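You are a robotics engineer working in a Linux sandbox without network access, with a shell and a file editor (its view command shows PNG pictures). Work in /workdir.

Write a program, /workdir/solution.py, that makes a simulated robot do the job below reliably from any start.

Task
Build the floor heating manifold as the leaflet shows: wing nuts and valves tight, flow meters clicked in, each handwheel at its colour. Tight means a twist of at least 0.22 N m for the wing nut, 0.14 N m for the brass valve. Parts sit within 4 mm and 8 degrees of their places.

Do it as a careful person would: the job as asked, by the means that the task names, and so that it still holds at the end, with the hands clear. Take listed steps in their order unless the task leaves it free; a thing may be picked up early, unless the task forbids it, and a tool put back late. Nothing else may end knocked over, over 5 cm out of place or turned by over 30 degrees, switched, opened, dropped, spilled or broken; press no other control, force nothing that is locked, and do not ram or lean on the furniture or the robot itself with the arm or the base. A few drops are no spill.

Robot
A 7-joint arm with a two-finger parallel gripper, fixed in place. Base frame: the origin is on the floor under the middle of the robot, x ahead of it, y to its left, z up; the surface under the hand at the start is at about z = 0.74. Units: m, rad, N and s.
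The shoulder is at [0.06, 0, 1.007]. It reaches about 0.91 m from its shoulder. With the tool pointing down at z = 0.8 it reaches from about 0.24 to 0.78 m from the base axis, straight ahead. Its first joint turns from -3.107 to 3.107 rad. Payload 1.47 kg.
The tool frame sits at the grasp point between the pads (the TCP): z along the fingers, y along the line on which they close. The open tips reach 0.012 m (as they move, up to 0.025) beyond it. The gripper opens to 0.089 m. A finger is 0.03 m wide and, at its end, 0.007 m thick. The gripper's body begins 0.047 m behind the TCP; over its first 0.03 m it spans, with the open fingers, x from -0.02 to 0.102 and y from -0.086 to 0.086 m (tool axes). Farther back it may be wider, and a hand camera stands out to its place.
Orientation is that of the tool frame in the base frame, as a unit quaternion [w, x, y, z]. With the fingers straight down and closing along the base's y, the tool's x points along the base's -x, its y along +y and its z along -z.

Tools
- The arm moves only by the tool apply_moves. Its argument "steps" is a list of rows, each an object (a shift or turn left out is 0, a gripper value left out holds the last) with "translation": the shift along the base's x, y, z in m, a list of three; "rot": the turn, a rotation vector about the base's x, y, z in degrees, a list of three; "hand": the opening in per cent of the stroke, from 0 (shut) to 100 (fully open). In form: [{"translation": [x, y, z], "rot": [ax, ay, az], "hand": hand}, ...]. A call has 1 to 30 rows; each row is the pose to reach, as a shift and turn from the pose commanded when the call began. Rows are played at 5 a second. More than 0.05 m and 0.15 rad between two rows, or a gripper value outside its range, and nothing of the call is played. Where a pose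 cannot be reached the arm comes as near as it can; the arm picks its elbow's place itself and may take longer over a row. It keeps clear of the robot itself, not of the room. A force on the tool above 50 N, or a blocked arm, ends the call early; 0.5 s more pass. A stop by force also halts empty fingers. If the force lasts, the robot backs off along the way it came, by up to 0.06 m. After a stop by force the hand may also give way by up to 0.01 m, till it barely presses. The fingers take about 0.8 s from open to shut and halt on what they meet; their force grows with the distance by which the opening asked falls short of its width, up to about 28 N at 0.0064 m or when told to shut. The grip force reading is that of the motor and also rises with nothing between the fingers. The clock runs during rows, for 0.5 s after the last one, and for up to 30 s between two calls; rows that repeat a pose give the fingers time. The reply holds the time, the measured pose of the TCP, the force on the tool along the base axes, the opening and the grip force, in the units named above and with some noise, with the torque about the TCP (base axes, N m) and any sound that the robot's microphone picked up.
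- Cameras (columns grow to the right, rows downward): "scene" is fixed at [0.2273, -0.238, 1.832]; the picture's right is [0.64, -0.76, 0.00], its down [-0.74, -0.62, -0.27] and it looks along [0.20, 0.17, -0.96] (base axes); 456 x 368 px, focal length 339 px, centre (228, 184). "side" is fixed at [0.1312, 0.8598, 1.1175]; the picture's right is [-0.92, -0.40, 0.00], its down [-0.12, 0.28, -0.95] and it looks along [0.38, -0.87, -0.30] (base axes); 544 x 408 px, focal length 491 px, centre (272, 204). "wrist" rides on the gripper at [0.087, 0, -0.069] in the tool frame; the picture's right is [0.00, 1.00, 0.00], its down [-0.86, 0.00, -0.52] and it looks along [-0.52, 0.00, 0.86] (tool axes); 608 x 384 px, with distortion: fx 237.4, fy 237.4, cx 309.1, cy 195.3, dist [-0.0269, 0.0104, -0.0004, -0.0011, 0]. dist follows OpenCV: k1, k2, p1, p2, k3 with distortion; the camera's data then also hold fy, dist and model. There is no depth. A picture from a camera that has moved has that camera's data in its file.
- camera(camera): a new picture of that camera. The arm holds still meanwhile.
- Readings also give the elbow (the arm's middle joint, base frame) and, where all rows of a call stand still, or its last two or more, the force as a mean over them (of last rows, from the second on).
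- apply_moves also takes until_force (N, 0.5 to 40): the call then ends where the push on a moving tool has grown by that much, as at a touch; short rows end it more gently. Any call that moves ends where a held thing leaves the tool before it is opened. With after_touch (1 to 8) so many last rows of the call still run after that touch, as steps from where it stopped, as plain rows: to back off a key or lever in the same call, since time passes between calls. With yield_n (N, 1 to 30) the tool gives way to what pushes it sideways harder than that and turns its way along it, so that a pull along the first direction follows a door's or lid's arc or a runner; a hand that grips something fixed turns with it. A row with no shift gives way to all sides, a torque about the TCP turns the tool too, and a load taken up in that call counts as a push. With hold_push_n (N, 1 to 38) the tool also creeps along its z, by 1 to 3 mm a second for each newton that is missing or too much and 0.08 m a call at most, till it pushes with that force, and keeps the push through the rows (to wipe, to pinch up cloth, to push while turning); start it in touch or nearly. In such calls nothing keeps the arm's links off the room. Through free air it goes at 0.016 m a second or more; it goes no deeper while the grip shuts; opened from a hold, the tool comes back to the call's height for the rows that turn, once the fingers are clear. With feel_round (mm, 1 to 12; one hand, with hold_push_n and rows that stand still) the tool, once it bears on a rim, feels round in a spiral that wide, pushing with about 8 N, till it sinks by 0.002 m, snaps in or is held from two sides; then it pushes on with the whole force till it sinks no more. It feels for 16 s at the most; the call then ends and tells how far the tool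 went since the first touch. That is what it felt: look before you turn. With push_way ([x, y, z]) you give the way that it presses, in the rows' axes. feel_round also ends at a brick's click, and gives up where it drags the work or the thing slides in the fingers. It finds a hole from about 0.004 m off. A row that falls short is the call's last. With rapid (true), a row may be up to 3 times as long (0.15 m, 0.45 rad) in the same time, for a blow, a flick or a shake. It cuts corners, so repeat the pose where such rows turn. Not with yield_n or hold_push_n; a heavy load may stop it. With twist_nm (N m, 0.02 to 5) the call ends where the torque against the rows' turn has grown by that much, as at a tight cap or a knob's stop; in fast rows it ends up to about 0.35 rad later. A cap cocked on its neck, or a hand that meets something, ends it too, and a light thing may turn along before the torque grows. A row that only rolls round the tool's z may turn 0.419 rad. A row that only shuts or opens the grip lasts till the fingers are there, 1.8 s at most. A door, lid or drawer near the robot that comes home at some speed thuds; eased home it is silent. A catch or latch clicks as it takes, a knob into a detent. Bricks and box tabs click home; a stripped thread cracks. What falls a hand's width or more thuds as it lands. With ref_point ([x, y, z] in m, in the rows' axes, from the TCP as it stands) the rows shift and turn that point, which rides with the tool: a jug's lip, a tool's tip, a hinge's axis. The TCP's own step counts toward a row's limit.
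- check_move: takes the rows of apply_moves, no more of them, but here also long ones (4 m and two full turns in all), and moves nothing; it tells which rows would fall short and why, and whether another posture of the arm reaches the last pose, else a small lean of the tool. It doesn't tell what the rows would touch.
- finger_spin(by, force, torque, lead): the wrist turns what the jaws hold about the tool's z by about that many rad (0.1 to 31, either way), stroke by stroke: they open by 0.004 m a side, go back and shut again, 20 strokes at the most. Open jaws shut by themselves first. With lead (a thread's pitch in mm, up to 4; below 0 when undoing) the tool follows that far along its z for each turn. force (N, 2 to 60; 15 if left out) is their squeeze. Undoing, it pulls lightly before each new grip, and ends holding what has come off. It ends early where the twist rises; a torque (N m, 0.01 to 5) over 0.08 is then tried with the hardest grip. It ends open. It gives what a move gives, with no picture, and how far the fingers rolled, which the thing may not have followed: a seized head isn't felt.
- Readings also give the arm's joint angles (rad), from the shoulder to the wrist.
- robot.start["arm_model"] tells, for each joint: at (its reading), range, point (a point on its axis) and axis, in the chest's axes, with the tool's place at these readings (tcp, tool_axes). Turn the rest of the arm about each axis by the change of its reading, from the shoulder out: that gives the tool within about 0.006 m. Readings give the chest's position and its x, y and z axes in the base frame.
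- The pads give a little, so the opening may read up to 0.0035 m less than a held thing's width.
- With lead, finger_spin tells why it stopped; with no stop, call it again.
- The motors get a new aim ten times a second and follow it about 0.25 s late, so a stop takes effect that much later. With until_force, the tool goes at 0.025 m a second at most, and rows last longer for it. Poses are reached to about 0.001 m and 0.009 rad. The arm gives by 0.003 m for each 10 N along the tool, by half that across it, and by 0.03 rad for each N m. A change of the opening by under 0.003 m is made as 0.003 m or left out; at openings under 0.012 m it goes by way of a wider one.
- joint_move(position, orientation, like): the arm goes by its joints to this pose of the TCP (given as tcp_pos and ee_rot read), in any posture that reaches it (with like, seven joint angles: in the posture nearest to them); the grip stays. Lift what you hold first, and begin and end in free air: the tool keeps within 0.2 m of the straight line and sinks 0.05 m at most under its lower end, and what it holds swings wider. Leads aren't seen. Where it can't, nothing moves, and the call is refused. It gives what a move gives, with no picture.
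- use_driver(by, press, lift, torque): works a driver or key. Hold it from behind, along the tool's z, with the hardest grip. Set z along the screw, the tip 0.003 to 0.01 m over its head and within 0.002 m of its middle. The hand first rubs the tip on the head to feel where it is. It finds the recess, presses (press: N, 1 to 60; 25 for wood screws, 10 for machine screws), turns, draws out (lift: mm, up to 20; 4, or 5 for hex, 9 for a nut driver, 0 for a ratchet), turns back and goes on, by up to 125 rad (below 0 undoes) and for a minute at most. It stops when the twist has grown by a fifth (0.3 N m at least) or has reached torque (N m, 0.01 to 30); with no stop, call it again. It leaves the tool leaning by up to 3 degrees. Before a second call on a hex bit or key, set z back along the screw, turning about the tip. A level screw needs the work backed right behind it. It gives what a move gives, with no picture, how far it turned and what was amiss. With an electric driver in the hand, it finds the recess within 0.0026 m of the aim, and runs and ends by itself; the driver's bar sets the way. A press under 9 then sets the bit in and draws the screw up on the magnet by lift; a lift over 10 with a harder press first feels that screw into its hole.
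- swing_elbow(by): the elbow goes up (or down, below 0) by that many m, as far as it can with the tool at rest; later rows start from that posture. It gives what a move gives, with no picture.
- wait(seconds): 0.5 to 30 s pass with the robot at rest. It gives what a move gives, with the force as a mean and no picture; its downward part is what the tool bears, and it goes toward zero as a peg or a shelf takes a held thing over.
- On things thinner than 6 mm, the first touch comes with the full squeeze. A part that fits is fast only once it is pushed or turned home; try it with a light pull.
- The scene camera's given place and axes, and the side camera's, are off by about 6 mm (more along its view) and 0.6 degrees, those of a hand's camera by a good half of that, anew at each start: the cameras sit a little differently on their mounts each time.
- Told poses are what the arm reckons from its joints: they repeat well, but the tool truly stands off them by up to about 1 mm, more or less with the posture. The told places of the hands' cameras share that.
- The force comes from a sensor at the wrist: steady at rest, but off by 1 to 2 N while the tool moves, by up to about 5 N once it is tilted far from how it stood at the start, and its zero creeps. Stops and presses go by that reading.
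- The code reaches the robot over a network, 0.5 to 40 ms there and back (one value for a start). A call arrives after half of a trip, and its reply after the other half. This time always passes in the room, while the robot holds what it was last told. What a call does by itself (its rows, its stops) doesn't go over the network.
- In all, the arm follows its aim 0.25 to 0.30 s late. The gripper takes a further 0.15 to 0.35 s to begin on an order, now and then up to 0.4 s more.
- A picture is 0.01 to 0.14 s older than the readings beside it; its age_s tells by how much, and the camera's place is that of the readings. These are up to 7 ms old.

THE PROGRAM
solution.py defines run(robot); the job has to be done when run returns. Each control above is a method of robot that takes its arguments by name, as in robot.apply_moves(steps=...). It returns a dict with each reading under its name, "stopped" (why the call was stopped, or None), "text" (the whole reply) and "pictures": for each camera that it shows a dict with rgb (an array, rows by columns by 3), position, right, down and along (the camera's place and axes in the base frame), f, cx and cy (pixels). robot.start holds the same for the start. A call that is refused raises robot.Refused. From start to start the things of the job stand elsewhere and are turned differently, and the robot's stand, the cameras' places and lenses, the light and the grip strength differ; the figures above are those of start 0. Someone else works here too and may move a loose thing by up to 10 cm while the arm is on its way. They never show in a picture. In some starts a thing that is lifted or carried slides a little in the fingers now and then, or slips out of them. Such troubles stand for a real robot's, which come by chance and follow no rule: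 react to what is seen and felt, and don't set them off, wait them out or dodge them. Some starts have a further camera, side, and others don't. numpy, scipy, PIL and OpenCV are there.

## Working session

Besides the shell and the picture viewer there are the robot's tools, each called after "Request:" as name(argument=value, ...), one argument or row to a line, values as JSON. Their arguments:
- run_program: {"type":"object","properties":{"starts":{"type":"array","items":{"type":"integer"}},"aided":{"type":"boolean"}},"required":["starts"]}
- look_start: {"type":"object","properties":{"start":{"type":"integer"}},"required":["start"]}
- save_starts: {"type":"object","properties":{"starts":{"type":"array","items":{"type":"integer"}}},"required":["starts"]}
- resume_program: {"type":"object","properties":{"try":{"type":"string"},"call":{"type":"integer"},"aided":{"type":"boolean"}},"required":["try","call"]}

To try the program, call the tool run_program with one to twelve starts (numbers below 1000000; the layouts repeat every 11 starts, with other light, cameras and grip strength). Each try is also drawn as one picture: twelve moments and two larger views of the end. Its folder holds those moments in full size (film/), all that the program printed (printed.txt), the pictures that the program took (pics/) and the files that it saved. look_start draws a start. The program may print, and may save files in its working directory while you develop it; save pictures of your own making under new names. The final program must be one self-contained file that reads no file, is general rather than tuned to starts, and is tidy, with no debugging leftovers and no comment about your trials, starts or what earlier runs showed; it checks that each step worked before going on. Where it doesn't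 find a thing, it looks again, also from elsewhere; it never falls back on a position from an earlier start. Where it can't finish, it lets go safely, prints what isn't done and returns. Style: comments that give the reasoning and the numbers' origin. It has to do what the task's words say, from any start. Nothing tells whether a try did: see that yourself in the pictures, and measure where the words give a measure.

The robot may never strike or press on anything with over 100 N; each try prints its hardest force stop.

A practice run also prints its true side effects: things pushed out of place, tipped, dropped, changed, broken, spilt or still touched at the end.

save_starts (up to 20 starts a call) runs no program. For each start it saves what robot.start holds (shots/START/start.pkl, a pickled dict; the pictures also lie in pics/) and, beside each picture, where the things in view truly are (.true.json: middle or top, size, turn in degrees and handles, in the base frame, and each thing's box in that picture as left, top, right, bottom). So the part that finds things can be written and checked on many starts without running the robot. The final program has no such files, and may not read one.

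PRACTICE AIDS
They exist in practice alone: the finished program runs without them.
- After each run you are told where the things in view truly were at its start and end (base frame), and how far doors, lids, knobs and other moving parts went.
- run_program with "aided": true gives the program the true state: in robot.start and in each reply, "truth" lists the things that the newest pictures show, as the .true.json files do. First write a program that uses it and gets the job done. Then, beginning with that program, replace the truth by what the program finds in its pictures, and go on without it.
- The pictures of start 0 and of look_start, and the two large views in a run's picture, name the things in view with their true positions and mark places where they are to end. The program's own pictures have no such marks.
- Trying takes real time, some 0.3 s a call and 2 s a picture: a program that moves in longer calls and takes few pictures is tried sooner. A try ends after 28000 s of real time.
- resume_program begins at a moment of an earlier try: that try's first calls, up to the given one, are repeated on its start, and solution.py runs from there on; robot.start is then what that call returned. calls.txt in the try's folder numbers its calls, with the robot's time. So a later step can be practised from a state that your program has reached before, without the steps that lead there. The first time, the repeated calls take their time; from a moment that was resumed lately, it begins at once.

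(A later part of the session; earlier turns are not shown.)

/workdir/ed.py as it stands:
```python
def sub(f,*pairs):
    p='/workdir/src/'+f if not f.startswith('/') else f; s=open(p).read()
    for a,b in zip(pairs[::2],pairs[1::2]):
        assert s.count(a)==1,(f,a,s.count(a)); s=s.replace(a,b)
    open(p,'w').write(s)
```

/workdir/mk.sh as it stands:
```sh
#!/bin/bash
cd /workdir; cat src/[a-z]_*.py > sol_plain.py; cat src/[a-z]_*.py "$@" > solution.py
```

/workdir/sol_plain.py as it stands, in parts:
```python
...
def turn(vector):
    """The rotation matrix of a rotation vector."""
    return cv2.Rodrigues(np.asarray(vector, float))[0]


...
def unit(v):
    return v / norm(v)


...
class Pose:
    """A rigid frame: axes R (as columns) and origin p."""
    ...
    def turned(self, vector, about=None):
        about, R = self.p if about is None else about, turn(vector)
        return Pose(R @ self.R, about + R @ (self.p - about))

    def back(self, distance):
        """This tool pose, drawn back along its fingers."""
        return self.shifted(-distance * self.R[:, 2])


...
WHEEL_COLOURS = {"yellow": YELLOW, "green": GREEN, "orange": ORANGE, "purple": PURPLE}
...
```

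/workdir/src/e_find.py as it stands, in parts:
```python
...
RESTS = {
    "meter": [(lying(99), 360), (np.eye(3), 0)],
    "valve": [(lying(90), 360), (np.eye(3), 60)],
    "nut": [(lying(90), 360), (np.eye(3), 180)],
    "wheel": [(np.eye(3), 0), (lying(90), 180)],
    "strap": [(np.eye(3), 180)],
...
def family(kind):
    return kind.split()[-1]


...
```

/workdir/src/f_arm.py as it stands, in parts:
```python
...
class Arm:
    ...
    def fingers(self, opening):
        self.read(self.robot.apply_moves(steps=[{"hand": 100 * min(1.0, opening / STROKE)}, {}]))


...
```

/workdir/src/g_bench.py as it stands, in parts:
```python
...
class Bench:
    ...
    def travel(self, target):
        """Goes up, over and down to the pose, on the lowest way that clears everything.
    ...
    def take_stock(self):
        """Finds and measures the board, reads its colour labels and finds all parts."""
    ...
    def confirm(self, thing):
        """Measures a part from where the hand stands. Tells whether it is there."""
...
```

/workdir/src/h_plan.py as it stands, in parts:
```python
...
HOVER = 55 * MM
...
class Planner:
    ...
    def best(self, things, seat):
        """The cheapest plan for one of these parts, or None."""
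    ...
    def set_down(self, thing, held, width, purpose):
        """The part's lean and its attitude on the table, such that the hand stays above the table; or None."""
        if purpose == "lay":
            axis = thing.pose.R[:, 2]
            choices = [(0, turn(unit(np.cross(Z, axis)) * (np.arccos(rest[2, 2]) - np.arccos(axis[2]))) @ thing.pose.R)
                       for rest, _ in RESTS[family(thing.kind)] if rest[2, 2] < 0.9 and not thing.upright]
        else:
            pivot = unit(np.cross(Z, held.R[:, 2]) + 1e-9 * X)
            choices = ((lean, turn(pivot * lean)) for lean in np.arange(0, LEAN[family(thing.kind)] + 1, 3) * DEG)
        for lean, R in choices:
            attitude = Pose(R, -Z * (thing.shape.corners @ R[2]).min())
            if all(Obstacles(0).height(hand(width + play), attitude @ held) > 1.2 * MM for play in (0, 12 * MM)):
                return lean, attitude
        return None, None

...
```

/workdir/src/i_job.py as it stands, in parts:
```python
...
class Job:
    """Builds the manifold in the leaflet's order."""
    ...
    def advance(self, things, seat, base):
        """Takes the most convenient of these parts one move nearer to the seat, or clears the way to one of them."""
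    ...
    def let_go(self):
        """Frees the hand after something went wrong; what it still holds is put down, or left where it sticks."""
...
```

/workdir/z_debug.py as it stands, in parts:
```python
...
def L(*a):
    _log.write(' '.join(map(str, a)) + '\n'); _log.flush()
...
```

```bash
cd /workdir && cat > /tmp/e1.py <<'EOF'
from ed import sub
sub('h_plan.py',
'''        if purpose == "lay":
            axis = thing.pose.R[:, 2]
            choices = [(0, turn(unit(np.cross(Z, axis)) * (np.arccos(rest[2, 2]) - np.arccos(axis[2]))) @ thing.pose.R)
                       for rest, _ in RESTS[family(thing.kind)] if rest[2, 2] < 0.9 and not thing.upright]
''','''        if purpose == "lay":
            axis, closing = thing.pose.R[:, 2], (thing.pose @ held).R[:, 1]
            pivots = [unit(np.cross(Z, axis))] if abs(axis[2]) < 0.95 else [closing, -closing]  # it may be upside down
            polar = np.arccos(np.clip(axis[2], -1, 1))
            choices = [(0, turn(pivot * (np.arccos(rest[2, 2]) - polar)) @ thing.pose.R) for pivot in pivots
                       for rest, _ in RESTS[family(thing.kind)] if rest[2, 2] < 0.9 and not thing.upright]
''')
EOF
PYTHONPATH=. python3 /tmp/e1.py && cat > z_flip.py <<'EOF'
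def _build(self):
    b=self.bench; b.take_stock()
    for c in WHEEL_COLOURS:
        w=[t for t in b.things if t.kind==c+' wheel'][0]; seat=b.board@Pose(p=(0,-0.052,0.096))
        w.pose=w.pose.turned(X*np.pi,w.middle)
        try:
            for k in range(4):
                if w.upright: break
                self.advance([w],seat,None)
            p=self.planner.best([w],seat); self.arm.fingers(p.grasp.opening); b.travel((w.pose@p.grasp.tool).back(HOVER)); b.confirm(w); L('FLIPPED',c,_S['pic'])
        except Trouble as e:
            L('TROUBLE',e); self.let_go()
Job.build=_build
EOF
./mk.sh z_debug.py z_flip.py
```

```text
(no output)
```

Request:
run_program(
  starts=[113,115,121],
  aided=true,
)

```text
start 113: the program ran to its end; ended at 177 s after 88 calls; force stops 0; side effects: none; picture: runs/023_start113/film.png
truly, at the start (base frame, m): blue return bar middle [0.176, 0.527, 0.762], turned 35.0 degrees; red supply bar middle [0.157, 0.682, 0.762], turned 42.0 degrees; clamp strap middle [0.191, 0.331, 0.747], turned 58.0 degrees; clamp strap middle [0.308, 0.187, 0.747], turned 75.0 degrees; yellow handwheel middle [0.618, 0.046, 0.751], turned -69.0 degrees; green handwheel middle [0.48, 0.132, 0.751], turned -33.0 degrees; orange handwheel middle [0.715, -0.011, 0.751], turned 133.0 degrees; purple handwheel middle [0.529, 0.054, 0.751], turned 16.0 degrees; wing nut middle [0.422, 0.086, 0.748], turned 147.0 degrees; wing nut middle [0.484, -0.003, 0.748], turned -179.0 degrees; brass valve middle [0.545, 0.171, 0.751], turned -142.0 degrees; flow meter middle [0.583, 0.283, 0.752], turned 162.0 degrees; brass valve middle [0.603, 0.175, 0.768], turned -45.0 degrees; flow meter middle [0.742, 0.275, 0.752], turned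 150.0 degrees; brass valve middle [0.641, 0.136, 0.768], turned -45.0 degrees; flow meter middle [0.684, 0.179, 0.777], turned -45.0 degrees
truly, at the end (base frame, m): blue return bar middle [0.176, 0.527, 0.762], turned 35.0 degrees; red supply bar middle [0.157, 0.682, 0.762], turned 42.0 degrees; clamp strap middle [0.191, 0.331, 0.747], turned 58.0 degrees; clamp strap middle [0.308, 0.187, 0.747], turned 75.0 degrees; yellow handwheel middle [0.583, 0.026, 0.751], turned -68.0 degrees; green handwheel middle [0.48, 0.132, 0.751], turned -33.0 degrees; orange handwheel middle [0.715, -0.011, 0.751], turned 133.0 degrees; purple handwheel middle [0.529, 0.054, 0.751], turned 16.0 degrees; wing nut middle [0.422, 0.086, 0.748], turned 147.0 degrees; wing nut middle [0.484, -0.003, 0.748], turned -179.0 degrees; brass valve middle [0.545, 0.171, 0.751], turned -142.0 degrees; flow meter middle [0.583, 0.283, 0.752], turned 162.0 degrees; brass valve middle [0.603, 0.175, 0.768], turned -45.0 degrees; flow meter middle [0.742, 0.275, 0.752], turned 150.0 degrees; brass valve middle [0.641, 0.136, 0.768], turned -45.0 degrees; flow meter middle [0.684, 0.179, 0.777], turned -45.0 degrees
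call last):
  File "solution.py", line 1729, in run
    try: _run0(_Robot(robot))
         ~~~~~^^^^^^^^^^^^^^^
  File "solution.py", line 1645, in run
    job.build()
    ~~~~~~~~~^^
  File "solution.py", line 1741, in _build
    p=self.planner.best([w],seat); self.arm.fingers(p.grasp.opening); b.travel((w.pose@p.grasp.tool).back(HOVER)); b.confirm(w); L('FLIPPED',c,_S['pic'])
                                                    ^^^^^^^
AttributeError: 'NoneType' object has no attribute 'grasp'

end t=176 calls 88 cpu 45

start 115: the program ran to its end; ended at 175 s after 88 calls; force stops 0; side effects: none; picture: runs/023_start115/film.png
truly, at the start (base frame, m): blue return bar middle [0.285, 0.652, 0.762], turned 44.0 degrees; red supply bar middle [0.275, 0.801, 0.762], turned -126.0 degrees; clamp strap middle [0.221, 0.485, 0.747], turned -42.0 degrees; clamp strap middle [0.436, 0.224, 0.747], turned 39.0 degrees; yellow handwheel middle [0.586, 0.118, 0.751], turned -39.0 degrees; green handwheel middle [0.572, 0.191, 0.751], turned 149.0 degrees; orange handwheel middle [0.66, -0.01, 0.751], turned 15.0 degrees; purple handwheel middle [0.627, 0.16, 0.751], turned -150.0 degrees; wing nut middle [0.538, 0.138, 0.748], turned 34.0 degrees; wing nut middle [0.536, 0.049, 0.748], turned 88.0 degrees; brass valve middle [0.606, 0.237, 0.751], turned 44.0 degrees; flow meter middle [0.667, 0.364, 0.752], turned -175.0 degrees; brass valve middle [0.674, 0.245, 0.768], turned -45.0 degrees; flow meter middle [0.716, 0.288, 0.777], turned -45.0 degrees; brass valve middle [0.698, 0.137, 0.751], turned 52.0 degrees; flow meter middle [0.754, 0.25, 0.777], turned -45.0 degrees
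truly, at the end (base frame, m): blue return bar middle [0.285, 0.652, 0.762], turned 44.0 degrees; red supply bar middle [0.275, 0.801, 0.762], turned -126.0 degrees; clamp strap middle [0.221, 0.485, 0.747], turned -42.0 degrees; clamp strap middle [0.436, 0.224, 0.747], turned 39.0 degrees; yellow handwheel middle [0.585, 0.076, 0.751], turned -45.0 degrees; green handwheel middle [0.572, 0.191, 0.751], turned 149.0 degrees; orange handwheel middle [0.66, -0.01, 0.751], turned 15.0 degrees; purple handwheel middle [0.627, 0.16, 0.751], turned -150.0 degrees; wing nut middle [0.538, 0.138, 0.748], turned 34.0 degrees; wing nut middle [0.536, 0.049, 0.748], turned 88.0 degrees; brass valve middle [0.606, 0.237, 0.751], turned 44.0 degrees; flow meter middle [0.667, 0.364, 0.752], turned -175.0 degrees; brass valve middle [0.674, 0.245, 0.768], turned -45.0 degrees; flow meter middle [0.716, 0.288, 0.777], turned -45.0 degrees; brass valve middle [0.698, 0.137, 0.751], turned 52.0 degrees; flow meter middle [0.754, 0.25, 0.777], turned -45.0 degrees
call last):
  File "solution.py", line 1729, in run
    try: _run0(_Robot(robot))
         ~~~~~^^^^^^^^^^^^^^^
  File "solution.py", line 1645, in run
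    job.build()
    ~~~~~~~~~^^
  File "solution.py", line 1741, in _build
    p=self.planner.best([w],seat); self.arm.fingers(p.grasp.opening); b.travel((w.pose@p.grasp.tool).back(HOVER)); b.confirm(w); L('FLIPPED',c,_S['pic'])
                                                    ^^^^^^^
AttributeError: 'NoneType' object has no attribute 'grasp'

end t=175 calls 88 cpu 48

start 121: the program ran to its end; ended at 175 s after 90 calls; force stops 0; side effects: none; picture: runs/023_start121/film.png
truly, at the start (base frame, m): blue return bar middle [0.506, 0.29, 0.762], turned 3.0 degrees; red supply bar middle [0.475, 0.394, 0.762], turned -7.0 degrees; clamp strap middle [0.284, 0.1, 0.747], turned -15.0 degrees; clamp strap middle [0.265, -0.299, 0.747], turned -165.0 degrees; yellow handwheel middle [0.432, -0.374, 0.751], turned -159.0 degrees; green handwheel middle [0.344, -0.171, 0.751], turned -70.0 degrees; orange handwheel middle [0.364, -0.453, 0.751], turned -133.0 degrees; purple handwheel middle [0.418, -0.239, 0.751], turned 17.0 degrees; wing nut middle [0.331, -0.078, 0.748], turned -165.0 degrees; wing nut middle [0.347, -0.299, 0.748], turned -7.0 degrees; brass valve middle [0.462, -0.194, 0.751], turned 147.0 degrees; flow meter middle [0.641, -0.147, 0.752], turned -41.0 degrees; brass valve middle [0.5, -0.257, 0.768], turned -90.0 degrees; flow meter middle [0.56, -0.257, 0.777], turned -90.0 degrees; brass valve middle [0.5, -0.311, 0.768], turned -90.0 degrees; flow meter middle [0.74, -0.225, 0.752], turned -7.0 degrees
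truly, at the end (base frame, m): blue return bar middle [0.506, 0.29, 0.762], turned 3.0 degrees; red supply bar middle [0.475, 0.394, 0.762], turned -7.0 degrees; clamp strap middle [0.284, 0.1, 0.747], turned -15.0 degrees; clamp strap middle [0.265, -0.299, 0.747], turned -165.0 degrees; yellow handwheel middle [0.404, -0.346, 0.751], turned -162.0 degrees; green handwheel middle [0.344, -0.171, 0.751], turned -70.0 degrees; orange handwheel middle [0.364, -0.453, 0.751], turned -133.0 degrees; purple handwheel middle [0.418, -0.239, 0.751], turned 17.0 degrees; wing nut middle [0.331, -0.078, 0.748], turned -165.0 degrees; wing nut middle [0.347, -0.299, 0.748], turned -7.0 degrees; brass valve middle [0.462, -0.194, 0.751], turned 147.0 degrees; flow meter middle [0.641, -0.147, 0.752], turned -41.0 degrees; brass valve middle [0.5, -0.257, 0.768], turned -90.0 degrees; flow meter middle [0.56, -0.257, 0.777], turned -90.0 degrees; brass valve middle [0.5, -0.311, 0.768], turned -90.0 degrees; flow meter middle [0.74, -0.225, 0.752], turned -7.0 degrees
call last):
  File "solution.py", line 1729, in run
    try: _run0(_Robot(robot))
         ~~~~~^^^^^^^^^^^^^^^
  File "solution.py", line 1645, in run
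    job.build()
    ~~~~~~~~~^^
  File "solution.py", line 1741, in _build
    p=self.planner.best([w],seat); self.arm.fingers(p.grasp.opening); b.travel((w.pose@p.grasp.tool).back(HOVER)); b.confirm(w); L('FLIPPED',c,_S['pic'])
                                                    ^^^^^^^
AttributeError: 'NoneType' object has no attribute 'grasp'

end t=176 calls 89 cpu 46
```

```bash
cd /workdir && wc -l src/*.py && cat mk.sh && cat src/a_core.py src/b_view.py src/c_shapes.py
```

```text
  125 src/a_core.py
  149 src/b_view.py
  175 src/c_shapes.py
  149 src/d_match.py
  171 src/e_find.py
   94 src/f_arm.py
  254 src/g_bench.py
  216 src/h_plan.py
  316 src/i_job.py
 1649 total
#!/bin/bash
cd /workdir; cat src/[a-z]_*.py > sol_plain.py; cat src/[a-z]_*.py "$@" > solution.py
from collections import namedtuple
from functools import cached_property, lru_cache
from itertools import chain, islice, permutations, product

import cv2
import numpy as np
from numpy.linalg import norm
from scipy.ndimage import map_coordinates
from scipy.optimize import least_squares
from scipy.spatial import ConvexHull, cKDTree
from scipy.spatial.distance import cdist
from scipy.spatial.transform import Rotation

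MM, DEG = 0.001, np.pi / 180
X, Y, Z = np.eye(3)


class Trouble(Exception):
    """A step did not work; the caller looks again and retries."""


class Hopeless(Exception):
    """The job cannot go on."""


# ---------------------------------------------------------------- geometry

def turn(vector):
    """The rotation matrix of a rotation vector."""
    return cv2.Rodrigues(np.asarray(vector, float))[0]


def turn_vector(R):
    return Rotation.from_matrix(R).as_rotvec()


def unit(v):
    return v / norm(v)


def heading(v):
    return np.arctan2(v[1], v[0])


def wrap(angle, period=2 * np.pi):
    return (angle + period / 2) % period - period / 2


class Pose:
    """A rigid frame: axes R (as columns) and origin p."""

    def __init__(self, R=np.eye(3), p=(0, 0, 0)):
        self.R, self.p = np.array(R, float), np.array(p, float)

    def __matmul__(self, other):
        return Pose(self.R @ other.R, self(other.p))

    def __call__(self, points):
        return np.asarray(points) @ self.R.T + self.p

    def inv(self):
        return Pose(self.R.T, -self.p @ self.R)

    def shifted(self, by):
        return Pose(self.R, self.p + by)

    def turned(self, vector, about=None):
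        about, R = self.p if about is None else about, turn(vector)
        return Pose(R @ self.R, about + R @ (self.p - about))

    def back(self, distance):
        """This tool pose, drawn back along its fingers."""
        return self.shifted(-distance * self.R[:, 2])


def tool_axes(azimuth, tilt=0.0):
    """Fingers down, the hand camera looking toward the azimuth; a tilt above 0 points the fingers that way too."""
    return turn(Z * azimuth) @ turn(-Y * tilt) @ np.diag([-1.0, 1, -1])


def tool_pose(reply):
    w, x, y, z = reply["ee_rot"]
    return Pose(Rotation.from_quat([x, y, z, w]).as_matrix(), reply["tcp_pos"])


class Kinematics:
    """The arm's model from robot.start, to know reach and posture before a move is asked for."""

    def __init__(self, start):
        model = start["arm_model"]
        chest = Pose(np.array(start["chest axes"]).T, start["chest position"])
        self.at = np.array(model["at"])
        self.low, self.high = np.array(model["range"]).T
        self.low[0], self.high[0] = -1.85, 1.85  # from 1.9 rad on, the robot blocks the arm as too near its body
        self.points = chest(model["point"])
        self.axes = np.array([chest.R @ unit(np.array(a)) for a in model["axis"]])
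        self.tool = chest @ Pose(np.array(model["tool_axes"]).T, model["tcp"])
        self.cross = np.array([np.cross(np.eye(3), a) for a in self.axes])

    def forward(self, q):
        """The tool's pose, and a point and the direction of each joint's axis."""
        d = (q - self.at)[:, None, None]
        turns = np.eye(3) + np.sin(d) * self.cross + (1 - np.cos(d)) * (self.cross @ self.cross)
        R, t, points, axes = np.eye(3), np.zeros(3), np.empty((7, 3)), np.empty((7, 3))
        for i in range(7):
            points[i], axes[i] = R @ self.points[i] + t, R @ self.axes[i]
            R = R @ turns[i]
            t = points[i] - R @ self.points[i]
        return Pose(R, t) @ self.tool, points, axes

    def solve(self, pose, near=None):
        """Joint angles with the elbow up (third joint near 0) or as in the given posture; None if it is out of reach."""
        q = np.array([heading(pose.p - self.points[0]), 0.2, 0, 1.8, 0, 1.4, 0]) if near is None else near
        elbow = q[2]
        for _ in range(40):
            tool, points, axes = self.forward(q)
            miss = np.r_[pose.p - tool.p, 0.3 * turn_vector(pose.R @ tool.R.T), 0.01 * (elbow - q[2])]
            J = np.vstack([np.cross(axes, tool.p - points).T, 0.3 * axes.T, 0.01 * np.eye(7)[2]])
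            step = np.linalg.solve(J.T @ J + 1e-4 * np.eye(7), J.T @ miss)
            q = q + step * min(1, 0.5 / np.abs(step).max())
            q[6] = wrap(q[6])
            q[:6] = np.clip(q[:6], self.low[:6] + 0.05, self.high[:6] - 0.05)
            if np.abs(step).max() < 1e-3:
                break
        return q if norm(miss[:6]) < 1.5 * MM and self.low[6] + 0.03 < q[6] < self.high[6] - 0.03 else None


# ---------------------------------------------------------------- pictures

class View:
    """A picture with its camera. The mount is the hand camera's true place within its told one."""

    def __init__(self, picture, mount, tool=None, opening=0.0):
        self.rgb = np.asarray(picture["rgb"], np.float32)
        self.told = Pose(np.array([picture["right"], picture["down"], picture["along"]]).T, picture["position"])
        self.camera = self.told @ mount
        self.f = np.array([picture["f"], picture.get("fy", picture["f"])])
        self.centre = np.array([picture["cx"], picture["cy"]])
        self.dist = np.array(picture.get("dist", np.zeros(5)), float)
        self.tool, self.opening = tool, opening

    def project(self, points):
        """Pixels of base-frame points; what lies behind or far beside the camera lands outside the picture."""
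        c = (points - self.camera.p) @ self.camera.R
        n = np.clip(c[..., :2] / np.maximum(c[..., 2:], 1e-4), -2.5, 2.5)
        x, y = n[..., 0], n[..., 1]
        r2 = x * x + y * y
        k1, k2, p1, p2, k3 = self.dist
        radial = 1 + r2 * (k1 + r2 * (k2 + r2 * k3))
        bent = np.stack([x * radial + 2 * p1 * x * y + p2 * (r2 + 2 * x * x),
                         y * radial + 2 * p2 * x * y + p1 * (r2 + 2 * y * y)], -1)
        return np.where(r2[..., None] < 3.2, bent, n) * self.f + self.centre

    def on_level(self, pixels, z):
        """Where the rays of these pixels meet the level z."""
        K = np.array([[self.f[0], 0, self.centre[0]], [0, self.f[1], self.centre[1]], [0, 0, 1]])
        n = cv2.undistortPoints(np.asarray(pixels, float).reshape(-1, 1, 2), K, self.dist)[:, 0]
        rays = np.c_[n, np.ones(len(n))] @ self.camera.R.T
        return self.camera.p + rays * ((z - self.camera.p[2]) / np.minimum(rays[:, 2], -1e-3))[:, None]

    def shows(self, points, things=()):
        """Which points are in the picture and hidden neither by the fingers nor by one of the things."""
        pixels, eye = self.project(points), self.camera.p
        seen = ((pixels > 2) & (pixels < np.array(self.rgb.shape[1::-1]) - 3)).all(1)
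        screens = [(thing.shape, thing.pose) for thing in things]
        if self.tool is not None:
            screens.append((hand_shape(round(self.opening / MM), False), self.tool))
        rays = (points - eye) / ((points - eye) ** 2).sum(1)[:, None] ** 0.5
        for shape, pose in screens:
            to_middle = pose(shape.middle) - eye
            near = seen & (to_middle @ to_middle - (rays @ to_middle) ** 2 < shape.radius ** 2)
            if near.any():
                inverse = pose.inv()
                seen[near] = ~shape.hides(inverse(eye), inverse(points[near]))
        return seen

    def sample(self, image, points, outside=0.0):
        """The image's values at base-frame points, given as a two-dimensional array of points."""
        return cv2.remap(image, self.project(points).astype(np.float32), None, cv2.INTER_LINEAR, borderValue=outside)


def log_colour(rgb):
    """Red over green, blue over green and brightness, as logarithms: a colour cast or exposure only shifts them."""
    r, g, b = np.moveaxis(np.log(rgb + 8), -1, 0)
    return np.stack([r - g, b - g, (r + g + b) / 3], -1)


# ---------------------------------------------------------------- the board

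# The board's frame: origin on the table under the middle between the studs, x to the right, y to the back.
# Lengths of things are in mm, as measured in the hand camera's pictures.
BOARD_TOP = 12
STATIONS = (-75, -25, 25, 75)
BAR_ROW = 52
STUDS, STUD_TOP = (-125, 125), 82
LABELS = [(0, BAR_ROW, 50, 12.7), (0, -BAR_ROW, 50, 12.7)] + [(x, -96, 20, 3.8) for x in STATIONS]


def spot_board(view, table):
    """The board's rough pose from its red and blue label (100 x 25 mm, side by side), or None."""
    step, corner = 2 * MM, np.array([-0.2, -0.9, table + BOARD_TOP * MM])
    rows, columns = np.mgrid[:900, :600]
    colour = log_colour(view.sample(view.rgb, corner + step * np.stack([columns, rows, 0 * rows], -1)))
    red, blue = colour[..., 0], colour[..., 1]
    found = []
    for mask in (red > 0.35) & (red + blue > 0.4), blue - red > 0.45:
        mask = cv2.morphologyEx(mask.astype(np.uint8), cv2.MORPH_CLOSE, np.ones((7, 7), np.uint8))
        boxes = [cv2.minAreaRect(c) for c in cv2.findContours(mask, cv2.RETR_EXTERNAL, cv2.CHAIN_APPROX_NONE)[0]]
        found.append([(corner + step * np.r_[middle, 0], angle * DEG + (size[0] < size[1]) * np.pi / 2)
                      for middle, size, angle in boxes if 40 < max(size) < 58 and 6 < min(size) < 18])
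    for supply, a in found[0]:
        for flow_back, b in found[1]:
            yaw = heading(supply - flow_back) - np.pi / 2
            if (abs(norm(supply - flow_back) - 2 * BAR_ROW * MM) < 12 * MM
                    and max(abs(wrap(a - yaw, np.pi)), abs(wrap(b - yaw, np.pi))) < 12 * DEG):
                return Pose(turn(Z * yaw), (supply + flow_back) / 2 - Z * BOARD_TOP * MM)
    return None


def find_edges(view, points, tangents, reach):
    """For points on straight edges: the sharpest change of colour within reach (pixels) across each edge.

    Returns which were found, their pixels and the edges' normals in the picture."""
    pixels = view.project(points)
    normals = (view.project(points + tangents * MM) - pixels)[:, ::-1] * [1, -1]
    normals /= norm(normals, axis=1)[:, None] + 1e-9
    offsets = np.arange(-reach - 1, reach + 1.01, 0.25)
    line = pixels[:, None] + offsets[:, None] * normals[:, None]
    smooth = cv2.GaussianBlur(view.rgb, (0, 0), 0.6)
    profile = np.stack([map_coordinates(smooth[..., k], [line[..., 1], line[..., 0]], cval=0) for k in range(3)], -1)
    change = norm(profile[:, 8:] - profile[:, :-8], axis=2)
    peak = np.clip(change.argmax(1), 1, change.shape[1] - 2)
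    before, at, after = (change[np.arange(len(peak)), peak + k] for k in (-1, 0, 1))
    offset = offsets[4 + peak] + 0.125 * (before - after) / (before - 2 * at + after - 1e-9)
    # A dark stretch is a finger or the picture's border.
    found = (at >= np.maximum(before, after)) & (at > 20) & (profile.max(2).min(1) > 70)
    return found, pixels + offset[:, None] * normals, normals


def calibrate(views, board):
    """Fits the board's pose and the hand camera's mount to the labels' edges in views from several sides.

    The told mount is off by several mm, more than the ports and studs allow. Returns None if the labels do not fit."""
    points, tangents = [], []
    for x, y, half_x, half_y in LABELS:
        for side in -1, 1:
            for t in np.linspace(-0.85, 0.85, 12):
                points.append((x + t * half_x, y + side * half_y, BOARD_TOP))
                tangents.append(X)
            for t in np.linspace(-0.6, 0.6, 6 if half_y > 10 else 3):
                points.append((x + side * half_x, y + t * half_y, BOARD_TOP))
                tangents.append(Y)
    points, tangents = np.array(points) * MM, np.array(tangents)

    def unpack(v):
        mount = Pose(turn(v[7:]), v[4:7])
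        for view in views:
            view.camera = view.told @ mount
        return board.shifted(v[:3]).turned(Z * v[3]), mount

    def misses(v, edges):
        seen = unpack(v)[0](points)
        across = [((view.project(seen) - pixels) * normals).sum(1)[found]
                  for view, (found, pixels, normals) in zip(views, edges)]
        return np.concatenate(across + [v[4:7] / 0.01, v[7:] / 0.02])

    # The first search starts from each view's own sighting, as the letters would draw a wide search astray.
    v, poses = np.zeros(10), [spot_board(view, board.p[2]) or board for view in views]
    for reach in 3, 3, 2, 2:
        edges = [find_edges(view, pose(points), tangents @ pose.R.T, reach) for view, pose in zip(views, poses)]
        v = least_squares(misses, v, args=(edges,), loss="soft_l1", f_scale=0.3, x_scale=MM).x
        poses = [unpack(v)[0]] * len(views)
    left = np.abs(misses(v, edges))
    return unpack(v) if len(left) > 0.4 * len(points) * len(views) and np.median(left) < 0.6 else None


# ---------------------------------------------------------------- shapes (mm)

TABLE, WOOD, STEEL, GLASS, PAPER, BRASS, RED, BLUE, YELLOW, GREEN, ORANGE, PURPLE = range(12)
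WHEEL_COLOURS = {"yellow": YELLOW, "green": GREEN, "orange": ORANGE, "purple": PURPLE}


def box(x, y, z):
    return np.array([(a, b, c) for a in x for b in y for c in z], float)


def rod(diameter, ends, axis=2, at=(0, 0), sides=20):
    """The corners of a round or six-sided piece along one of the axes."""
    angles = np.arange(sides) * 2 * np.pi / sides
    ring = np.c_[np.cos(angles), np.sin(angles)] * diameter / 2 + at
    return np.array([np.insert(point, axis, end) for point in ring for end in ends])


class Shape:
    """Convex pieces, each of one material, with points on their faces and edges for pictures and clearances."""

    def __init__(self, pieces, spacing):
        self.spacing = spacing * MM
        hulls = [ConvexHull(corners * MM) for corners, _ in pieces]
        planes = [np.unique(hull.equations.round(6) + 0.0, axis=0) for hull in hulls]
        self.planes, self.first = np.vstack(planes), np.cumsum([0] + [len(p) for p in planes[:-1]])
        self.corners = np.vstack([hull.points for hull in hulls])
        self.middle = (self.corners.min(0) + self.corners.max(0)) / 2
        self.radius = norm(self.corners - self.middle, axis=1).max()
        self.hulls, self.materials = hulls, [material for _, material in pieces]

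    @cached_property
    def faces(self):
        """Evenly spread points of the outer surface: points, normals, materials."""
        rows = []
        for hull, material in zip(self.hulls, self.materials):
            a, b, c = hull.points[hull.simplices].transpose(1, 0, 2)
            area = np.cumsum(norm(np.cross(b - a, c - a), axis=1)) / 2 / self.spacing ** 2
            n = np.arange(int(area[-1])) + 0.5
            i, along = np.searchsorted(area, n), np.sqrt(n * 0.7548777 % 1)[:, None]
            across = (n * 0.5698403 % 1)[:, None]  # steps of the plastic number leave no clumps or gaps
            points = a[i] + along * (b[i] - a[i] + across * (c[i] - b[i]))
            rows.append(np.c_[points, hull.equations[i, :3], np.full(len(n), material)])
        rows = np.vstack(rows)
        rows = rows[self.distance(rows[:, :3] + 0.3 * MM * rows[:, 3:6]) > 0]
        return rows[:, :3], rows[:, 3:6], rows[:, 6].astype(int)

    @cached_property
    def edges(self):
        """Points on the pieces' edges: points, tangents, both faces' normals, lengths, materials."""
        rows = []
        for hull, material in zip(self.hulls, self.materials):
            for i, k in np.ndindex(hull.neighbors.shape):
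                one, other = hull.equations[[i, hull.neighbors[i, k]], :3]
                if i < hull.neighbors[i, k] and one @ other < 0.9999:
                    a, b = hull.points[np.delete(hull.simplices[i], k)]
                    length = norm(b - a)
                    n = int(np.ceil(length / self.spacing))
                    rows += [np.r_[a + (b - a) * (j + 0.5) / n, unit(b - a), one, other, length / n, material]
                             for j in range(n)]
        rows = np.array(rows)
        return rows[:, :3], rows[:, 3:6], rows[:, 6:9], rows[:, 9:12], rows[:, 12], rows[:, 13].astype(int)

    @cached_property
    def skin(self):
        return np.vstack([self.faces[0], self.edges[0]])

    def distance(self, points):
        """How far each point lies outside, below 0 inside; near corners it errs on the safe side."""
        return np.maximum.reduceat(points @ self.planes[:, :3].T + self.planes[:, 3], self.first, 1).min(1)

    def hides(self, eye, points):
        """Whether the shape lies between the eye and each point."""
        rays = points - eye
        slope = (rays @ self.planes[:, :3].T).astype(np.float32)
        t = -(self.planes @ np.r_[eye, 1]).astype(np.float32) / np.where(slope == 0, 1e-12, slope)
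        enter = np.maximum.reduceat(np.where(slope < 0, t, 0), self.first, 1)
        leave = np.minimum.reduceat(np.where(slope < 0, 9, t), self.first, 1)
        return (enter < np.minimum(leave - 1e-4, 1 - 0.4 * MM / norm(rays, axis=1)[:, None])).any(1)


def bar_shape(band):
    """Origin in the tube's middle; the inlet is at -x and the outlets point to -y, as when it is built in."""
    cuts = (-138, -108, -95, 95, 108, 138)
    pieces = [(box(cuts[i:i + 2], (-17, 17), (-17, 17)), band if i % 2 else STEEL) for i in range(5)]
    pieces += [(rod(45, ends, 0, sides=6), BRASS) for ends in ((-152, -138), (138, 152))]
    pieces += [(rod(24, (-168, -152), 0), BRASS)]
    pieces += [(rod(24, (17, 25.5), 2, (x, 0)), STEEL) for x in STATIONS]
    pieces += [(rod(14, (-33, -17), 1, (x, 0), 12), BRASS) for x in STATIONS]
    return Shape(pieces, 4)


def board_shape():
    pieces = [(box((-175, 175), (-115, 95), (0, BOARD_TOP)), WOOD)]
    for x in STUDS:
        pieces += [(box((x - 11, x + 11), (-79, 79), (BOARD_TOP, 34)), STEEL), (rod(8, (34, STUD_TOP), 2, (x, 0)), STEEL)]
        pieces += [(box((x - 11, x + 11), (y - 3, y + 3), (34, 44)), STEEL) for y in (-75, -29, 29, 75)]
    return Shape(pieces, 6)


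def nut_shape():
    wing = ((7, 3), (12, 3), (21, 12), (20.5, 19), (18, 21), (11, 19.5), (7, 11))
    wings = [np.array([(side * x, y, z) for x, z in wing for y in (-1.5, 1.5)]) for side in (-1, 1)]
    return Shape([(corners, STEEL) for corners in [rod(16, (0, 11))] + wings], 1.6)


def leaflet_shape():
    """A card that stands like a tent; origin in the middle of its front edge."""
    return Shape([(np.array([(x, y, z) for x in (-212, 212) for y, z in ((-3, 0), (150, 286), (303, 0))]), PAPER)], 12)


# The round parts have their origin in the middle of their foot, and z up along their axis.
SHAPES = {
    "meter": Shape([(rod(15, (0, 7)), BRASS), (rod(22, (7, 14)), BRASS), (rod(25, (14, 27)), RED),
                    (rod(15.5, (27, 57)), GLASS)], 2),
    "valve": Shape([(rod(15, (0, 7)), BRASS), (rod(27, (7, 22), sides=6), BRASS), (rod(17, (22, 26)), BRASS),
                    (rod(7.5, (26, 38), sides=12), STEEL)], 1.6),
    "nut": nut_shape(),
    "strap": Shape([(box((-11, 11), (-74, 74), (0, 5)), STEEL)]
                   + [(box((-11, 11), ends, (-9, 0)), STEEL) for ends in ((-74, -71), (71, 74))], 3),
    "red bar": bar_shape(RED),
    "blue bar": bar_shape(BLUE),
    "rack": Shape([(box((-105, 105), (-52, 52), (0, 16)), WOOD)], 5),
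    "board": board_shape(),
    "leaflet": leaflet_shape(),
    **{f"{name} wheel": Shape([(rod(30, (0, 22)), colour)], 2) for name, colour in WHEEL_COLOURS.items()},
}


def fingertip(opening):
    """How far the tips reach beyond the TCP: the fingers swing on 55 mm links, so 12 mm when open and 25 mm shut."""
    return -0.030 + np.sqrt(0.055 ** 2 - (opening / 2 - 0.009) ** 2)


@lru_cache(maxsize=None)
def hand_shape(opening_mm, whole=True):
    """The hand in the tool's frame, a little larger than it is; if not whole, what its own camera sees of it."""
    tip, half = fingertip(opening_mm * MM) / MM, opening_mm / 2
    # Pad, its mount, inner and outer link: half their width, and their outline, out from the pad and back from the tip.
    finger = ((15, [(0, 0), (7, 0), (0, 44), (8, 44)]), (9.5, [(5, 14), (14, 14), (5, 40), (14, 40)]),
              (16, [(0, 36), (14, 34), (19, 43), (22, 70), (0, 70)]),
              (9, [(14, 37), (34, 52), (53 - half / 5, 57 + half / 3), (53 - half / 5, 66 + half / 3), (0, 104), (0, 60)]))
    pieces = [np.array([(x, side * (half + out), tip - behind) for out, behind in outline for x in (-width, width)])
              for width, outline in finger for side in (-1, 1)]
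    pieces += [np.vstack([box((-21, 29), (-51, 51), [-46]), box((-39, 39), (-51, 51), [-150])])]
    if whole:
        camera = ((35, -148), (35, -133), (73, -80), (103, -59), (115, -86))
        pieces += [box((-56, -20), (-19, 19), (-122, -81)), box((-50, 50), (-50, 50), (-230, -150)),
                   np.array([(x, y, z) for x, z in camera for y in (-17, 17)])]
    return Shape([(corners, TABLE) for corners in pieces], 10)


class Thing:
    """Something on the table: its kind, its pose, and whether it is still to be built in."""

    def __init__(self, kind, pose, loose=True):
        self.kind, self.shape, self.pose, self.loose = kind, SHAPES[kind], pose, loose

    @property
    def middle(self):
        return self.pose(self.shape.middle)

    @property
    def length(self):
        """The direction in which it is longest."""
        return self.pose.R[:, np.argmax(np.ptp(self.shape.corners, axis=0))]

    @property
    def is_long(self):
        return self.shape.radius > 50 * MM

    @property
    def upright(self):
        return self.pose.R[2, 2] > np.cos(20 * DEG)
```

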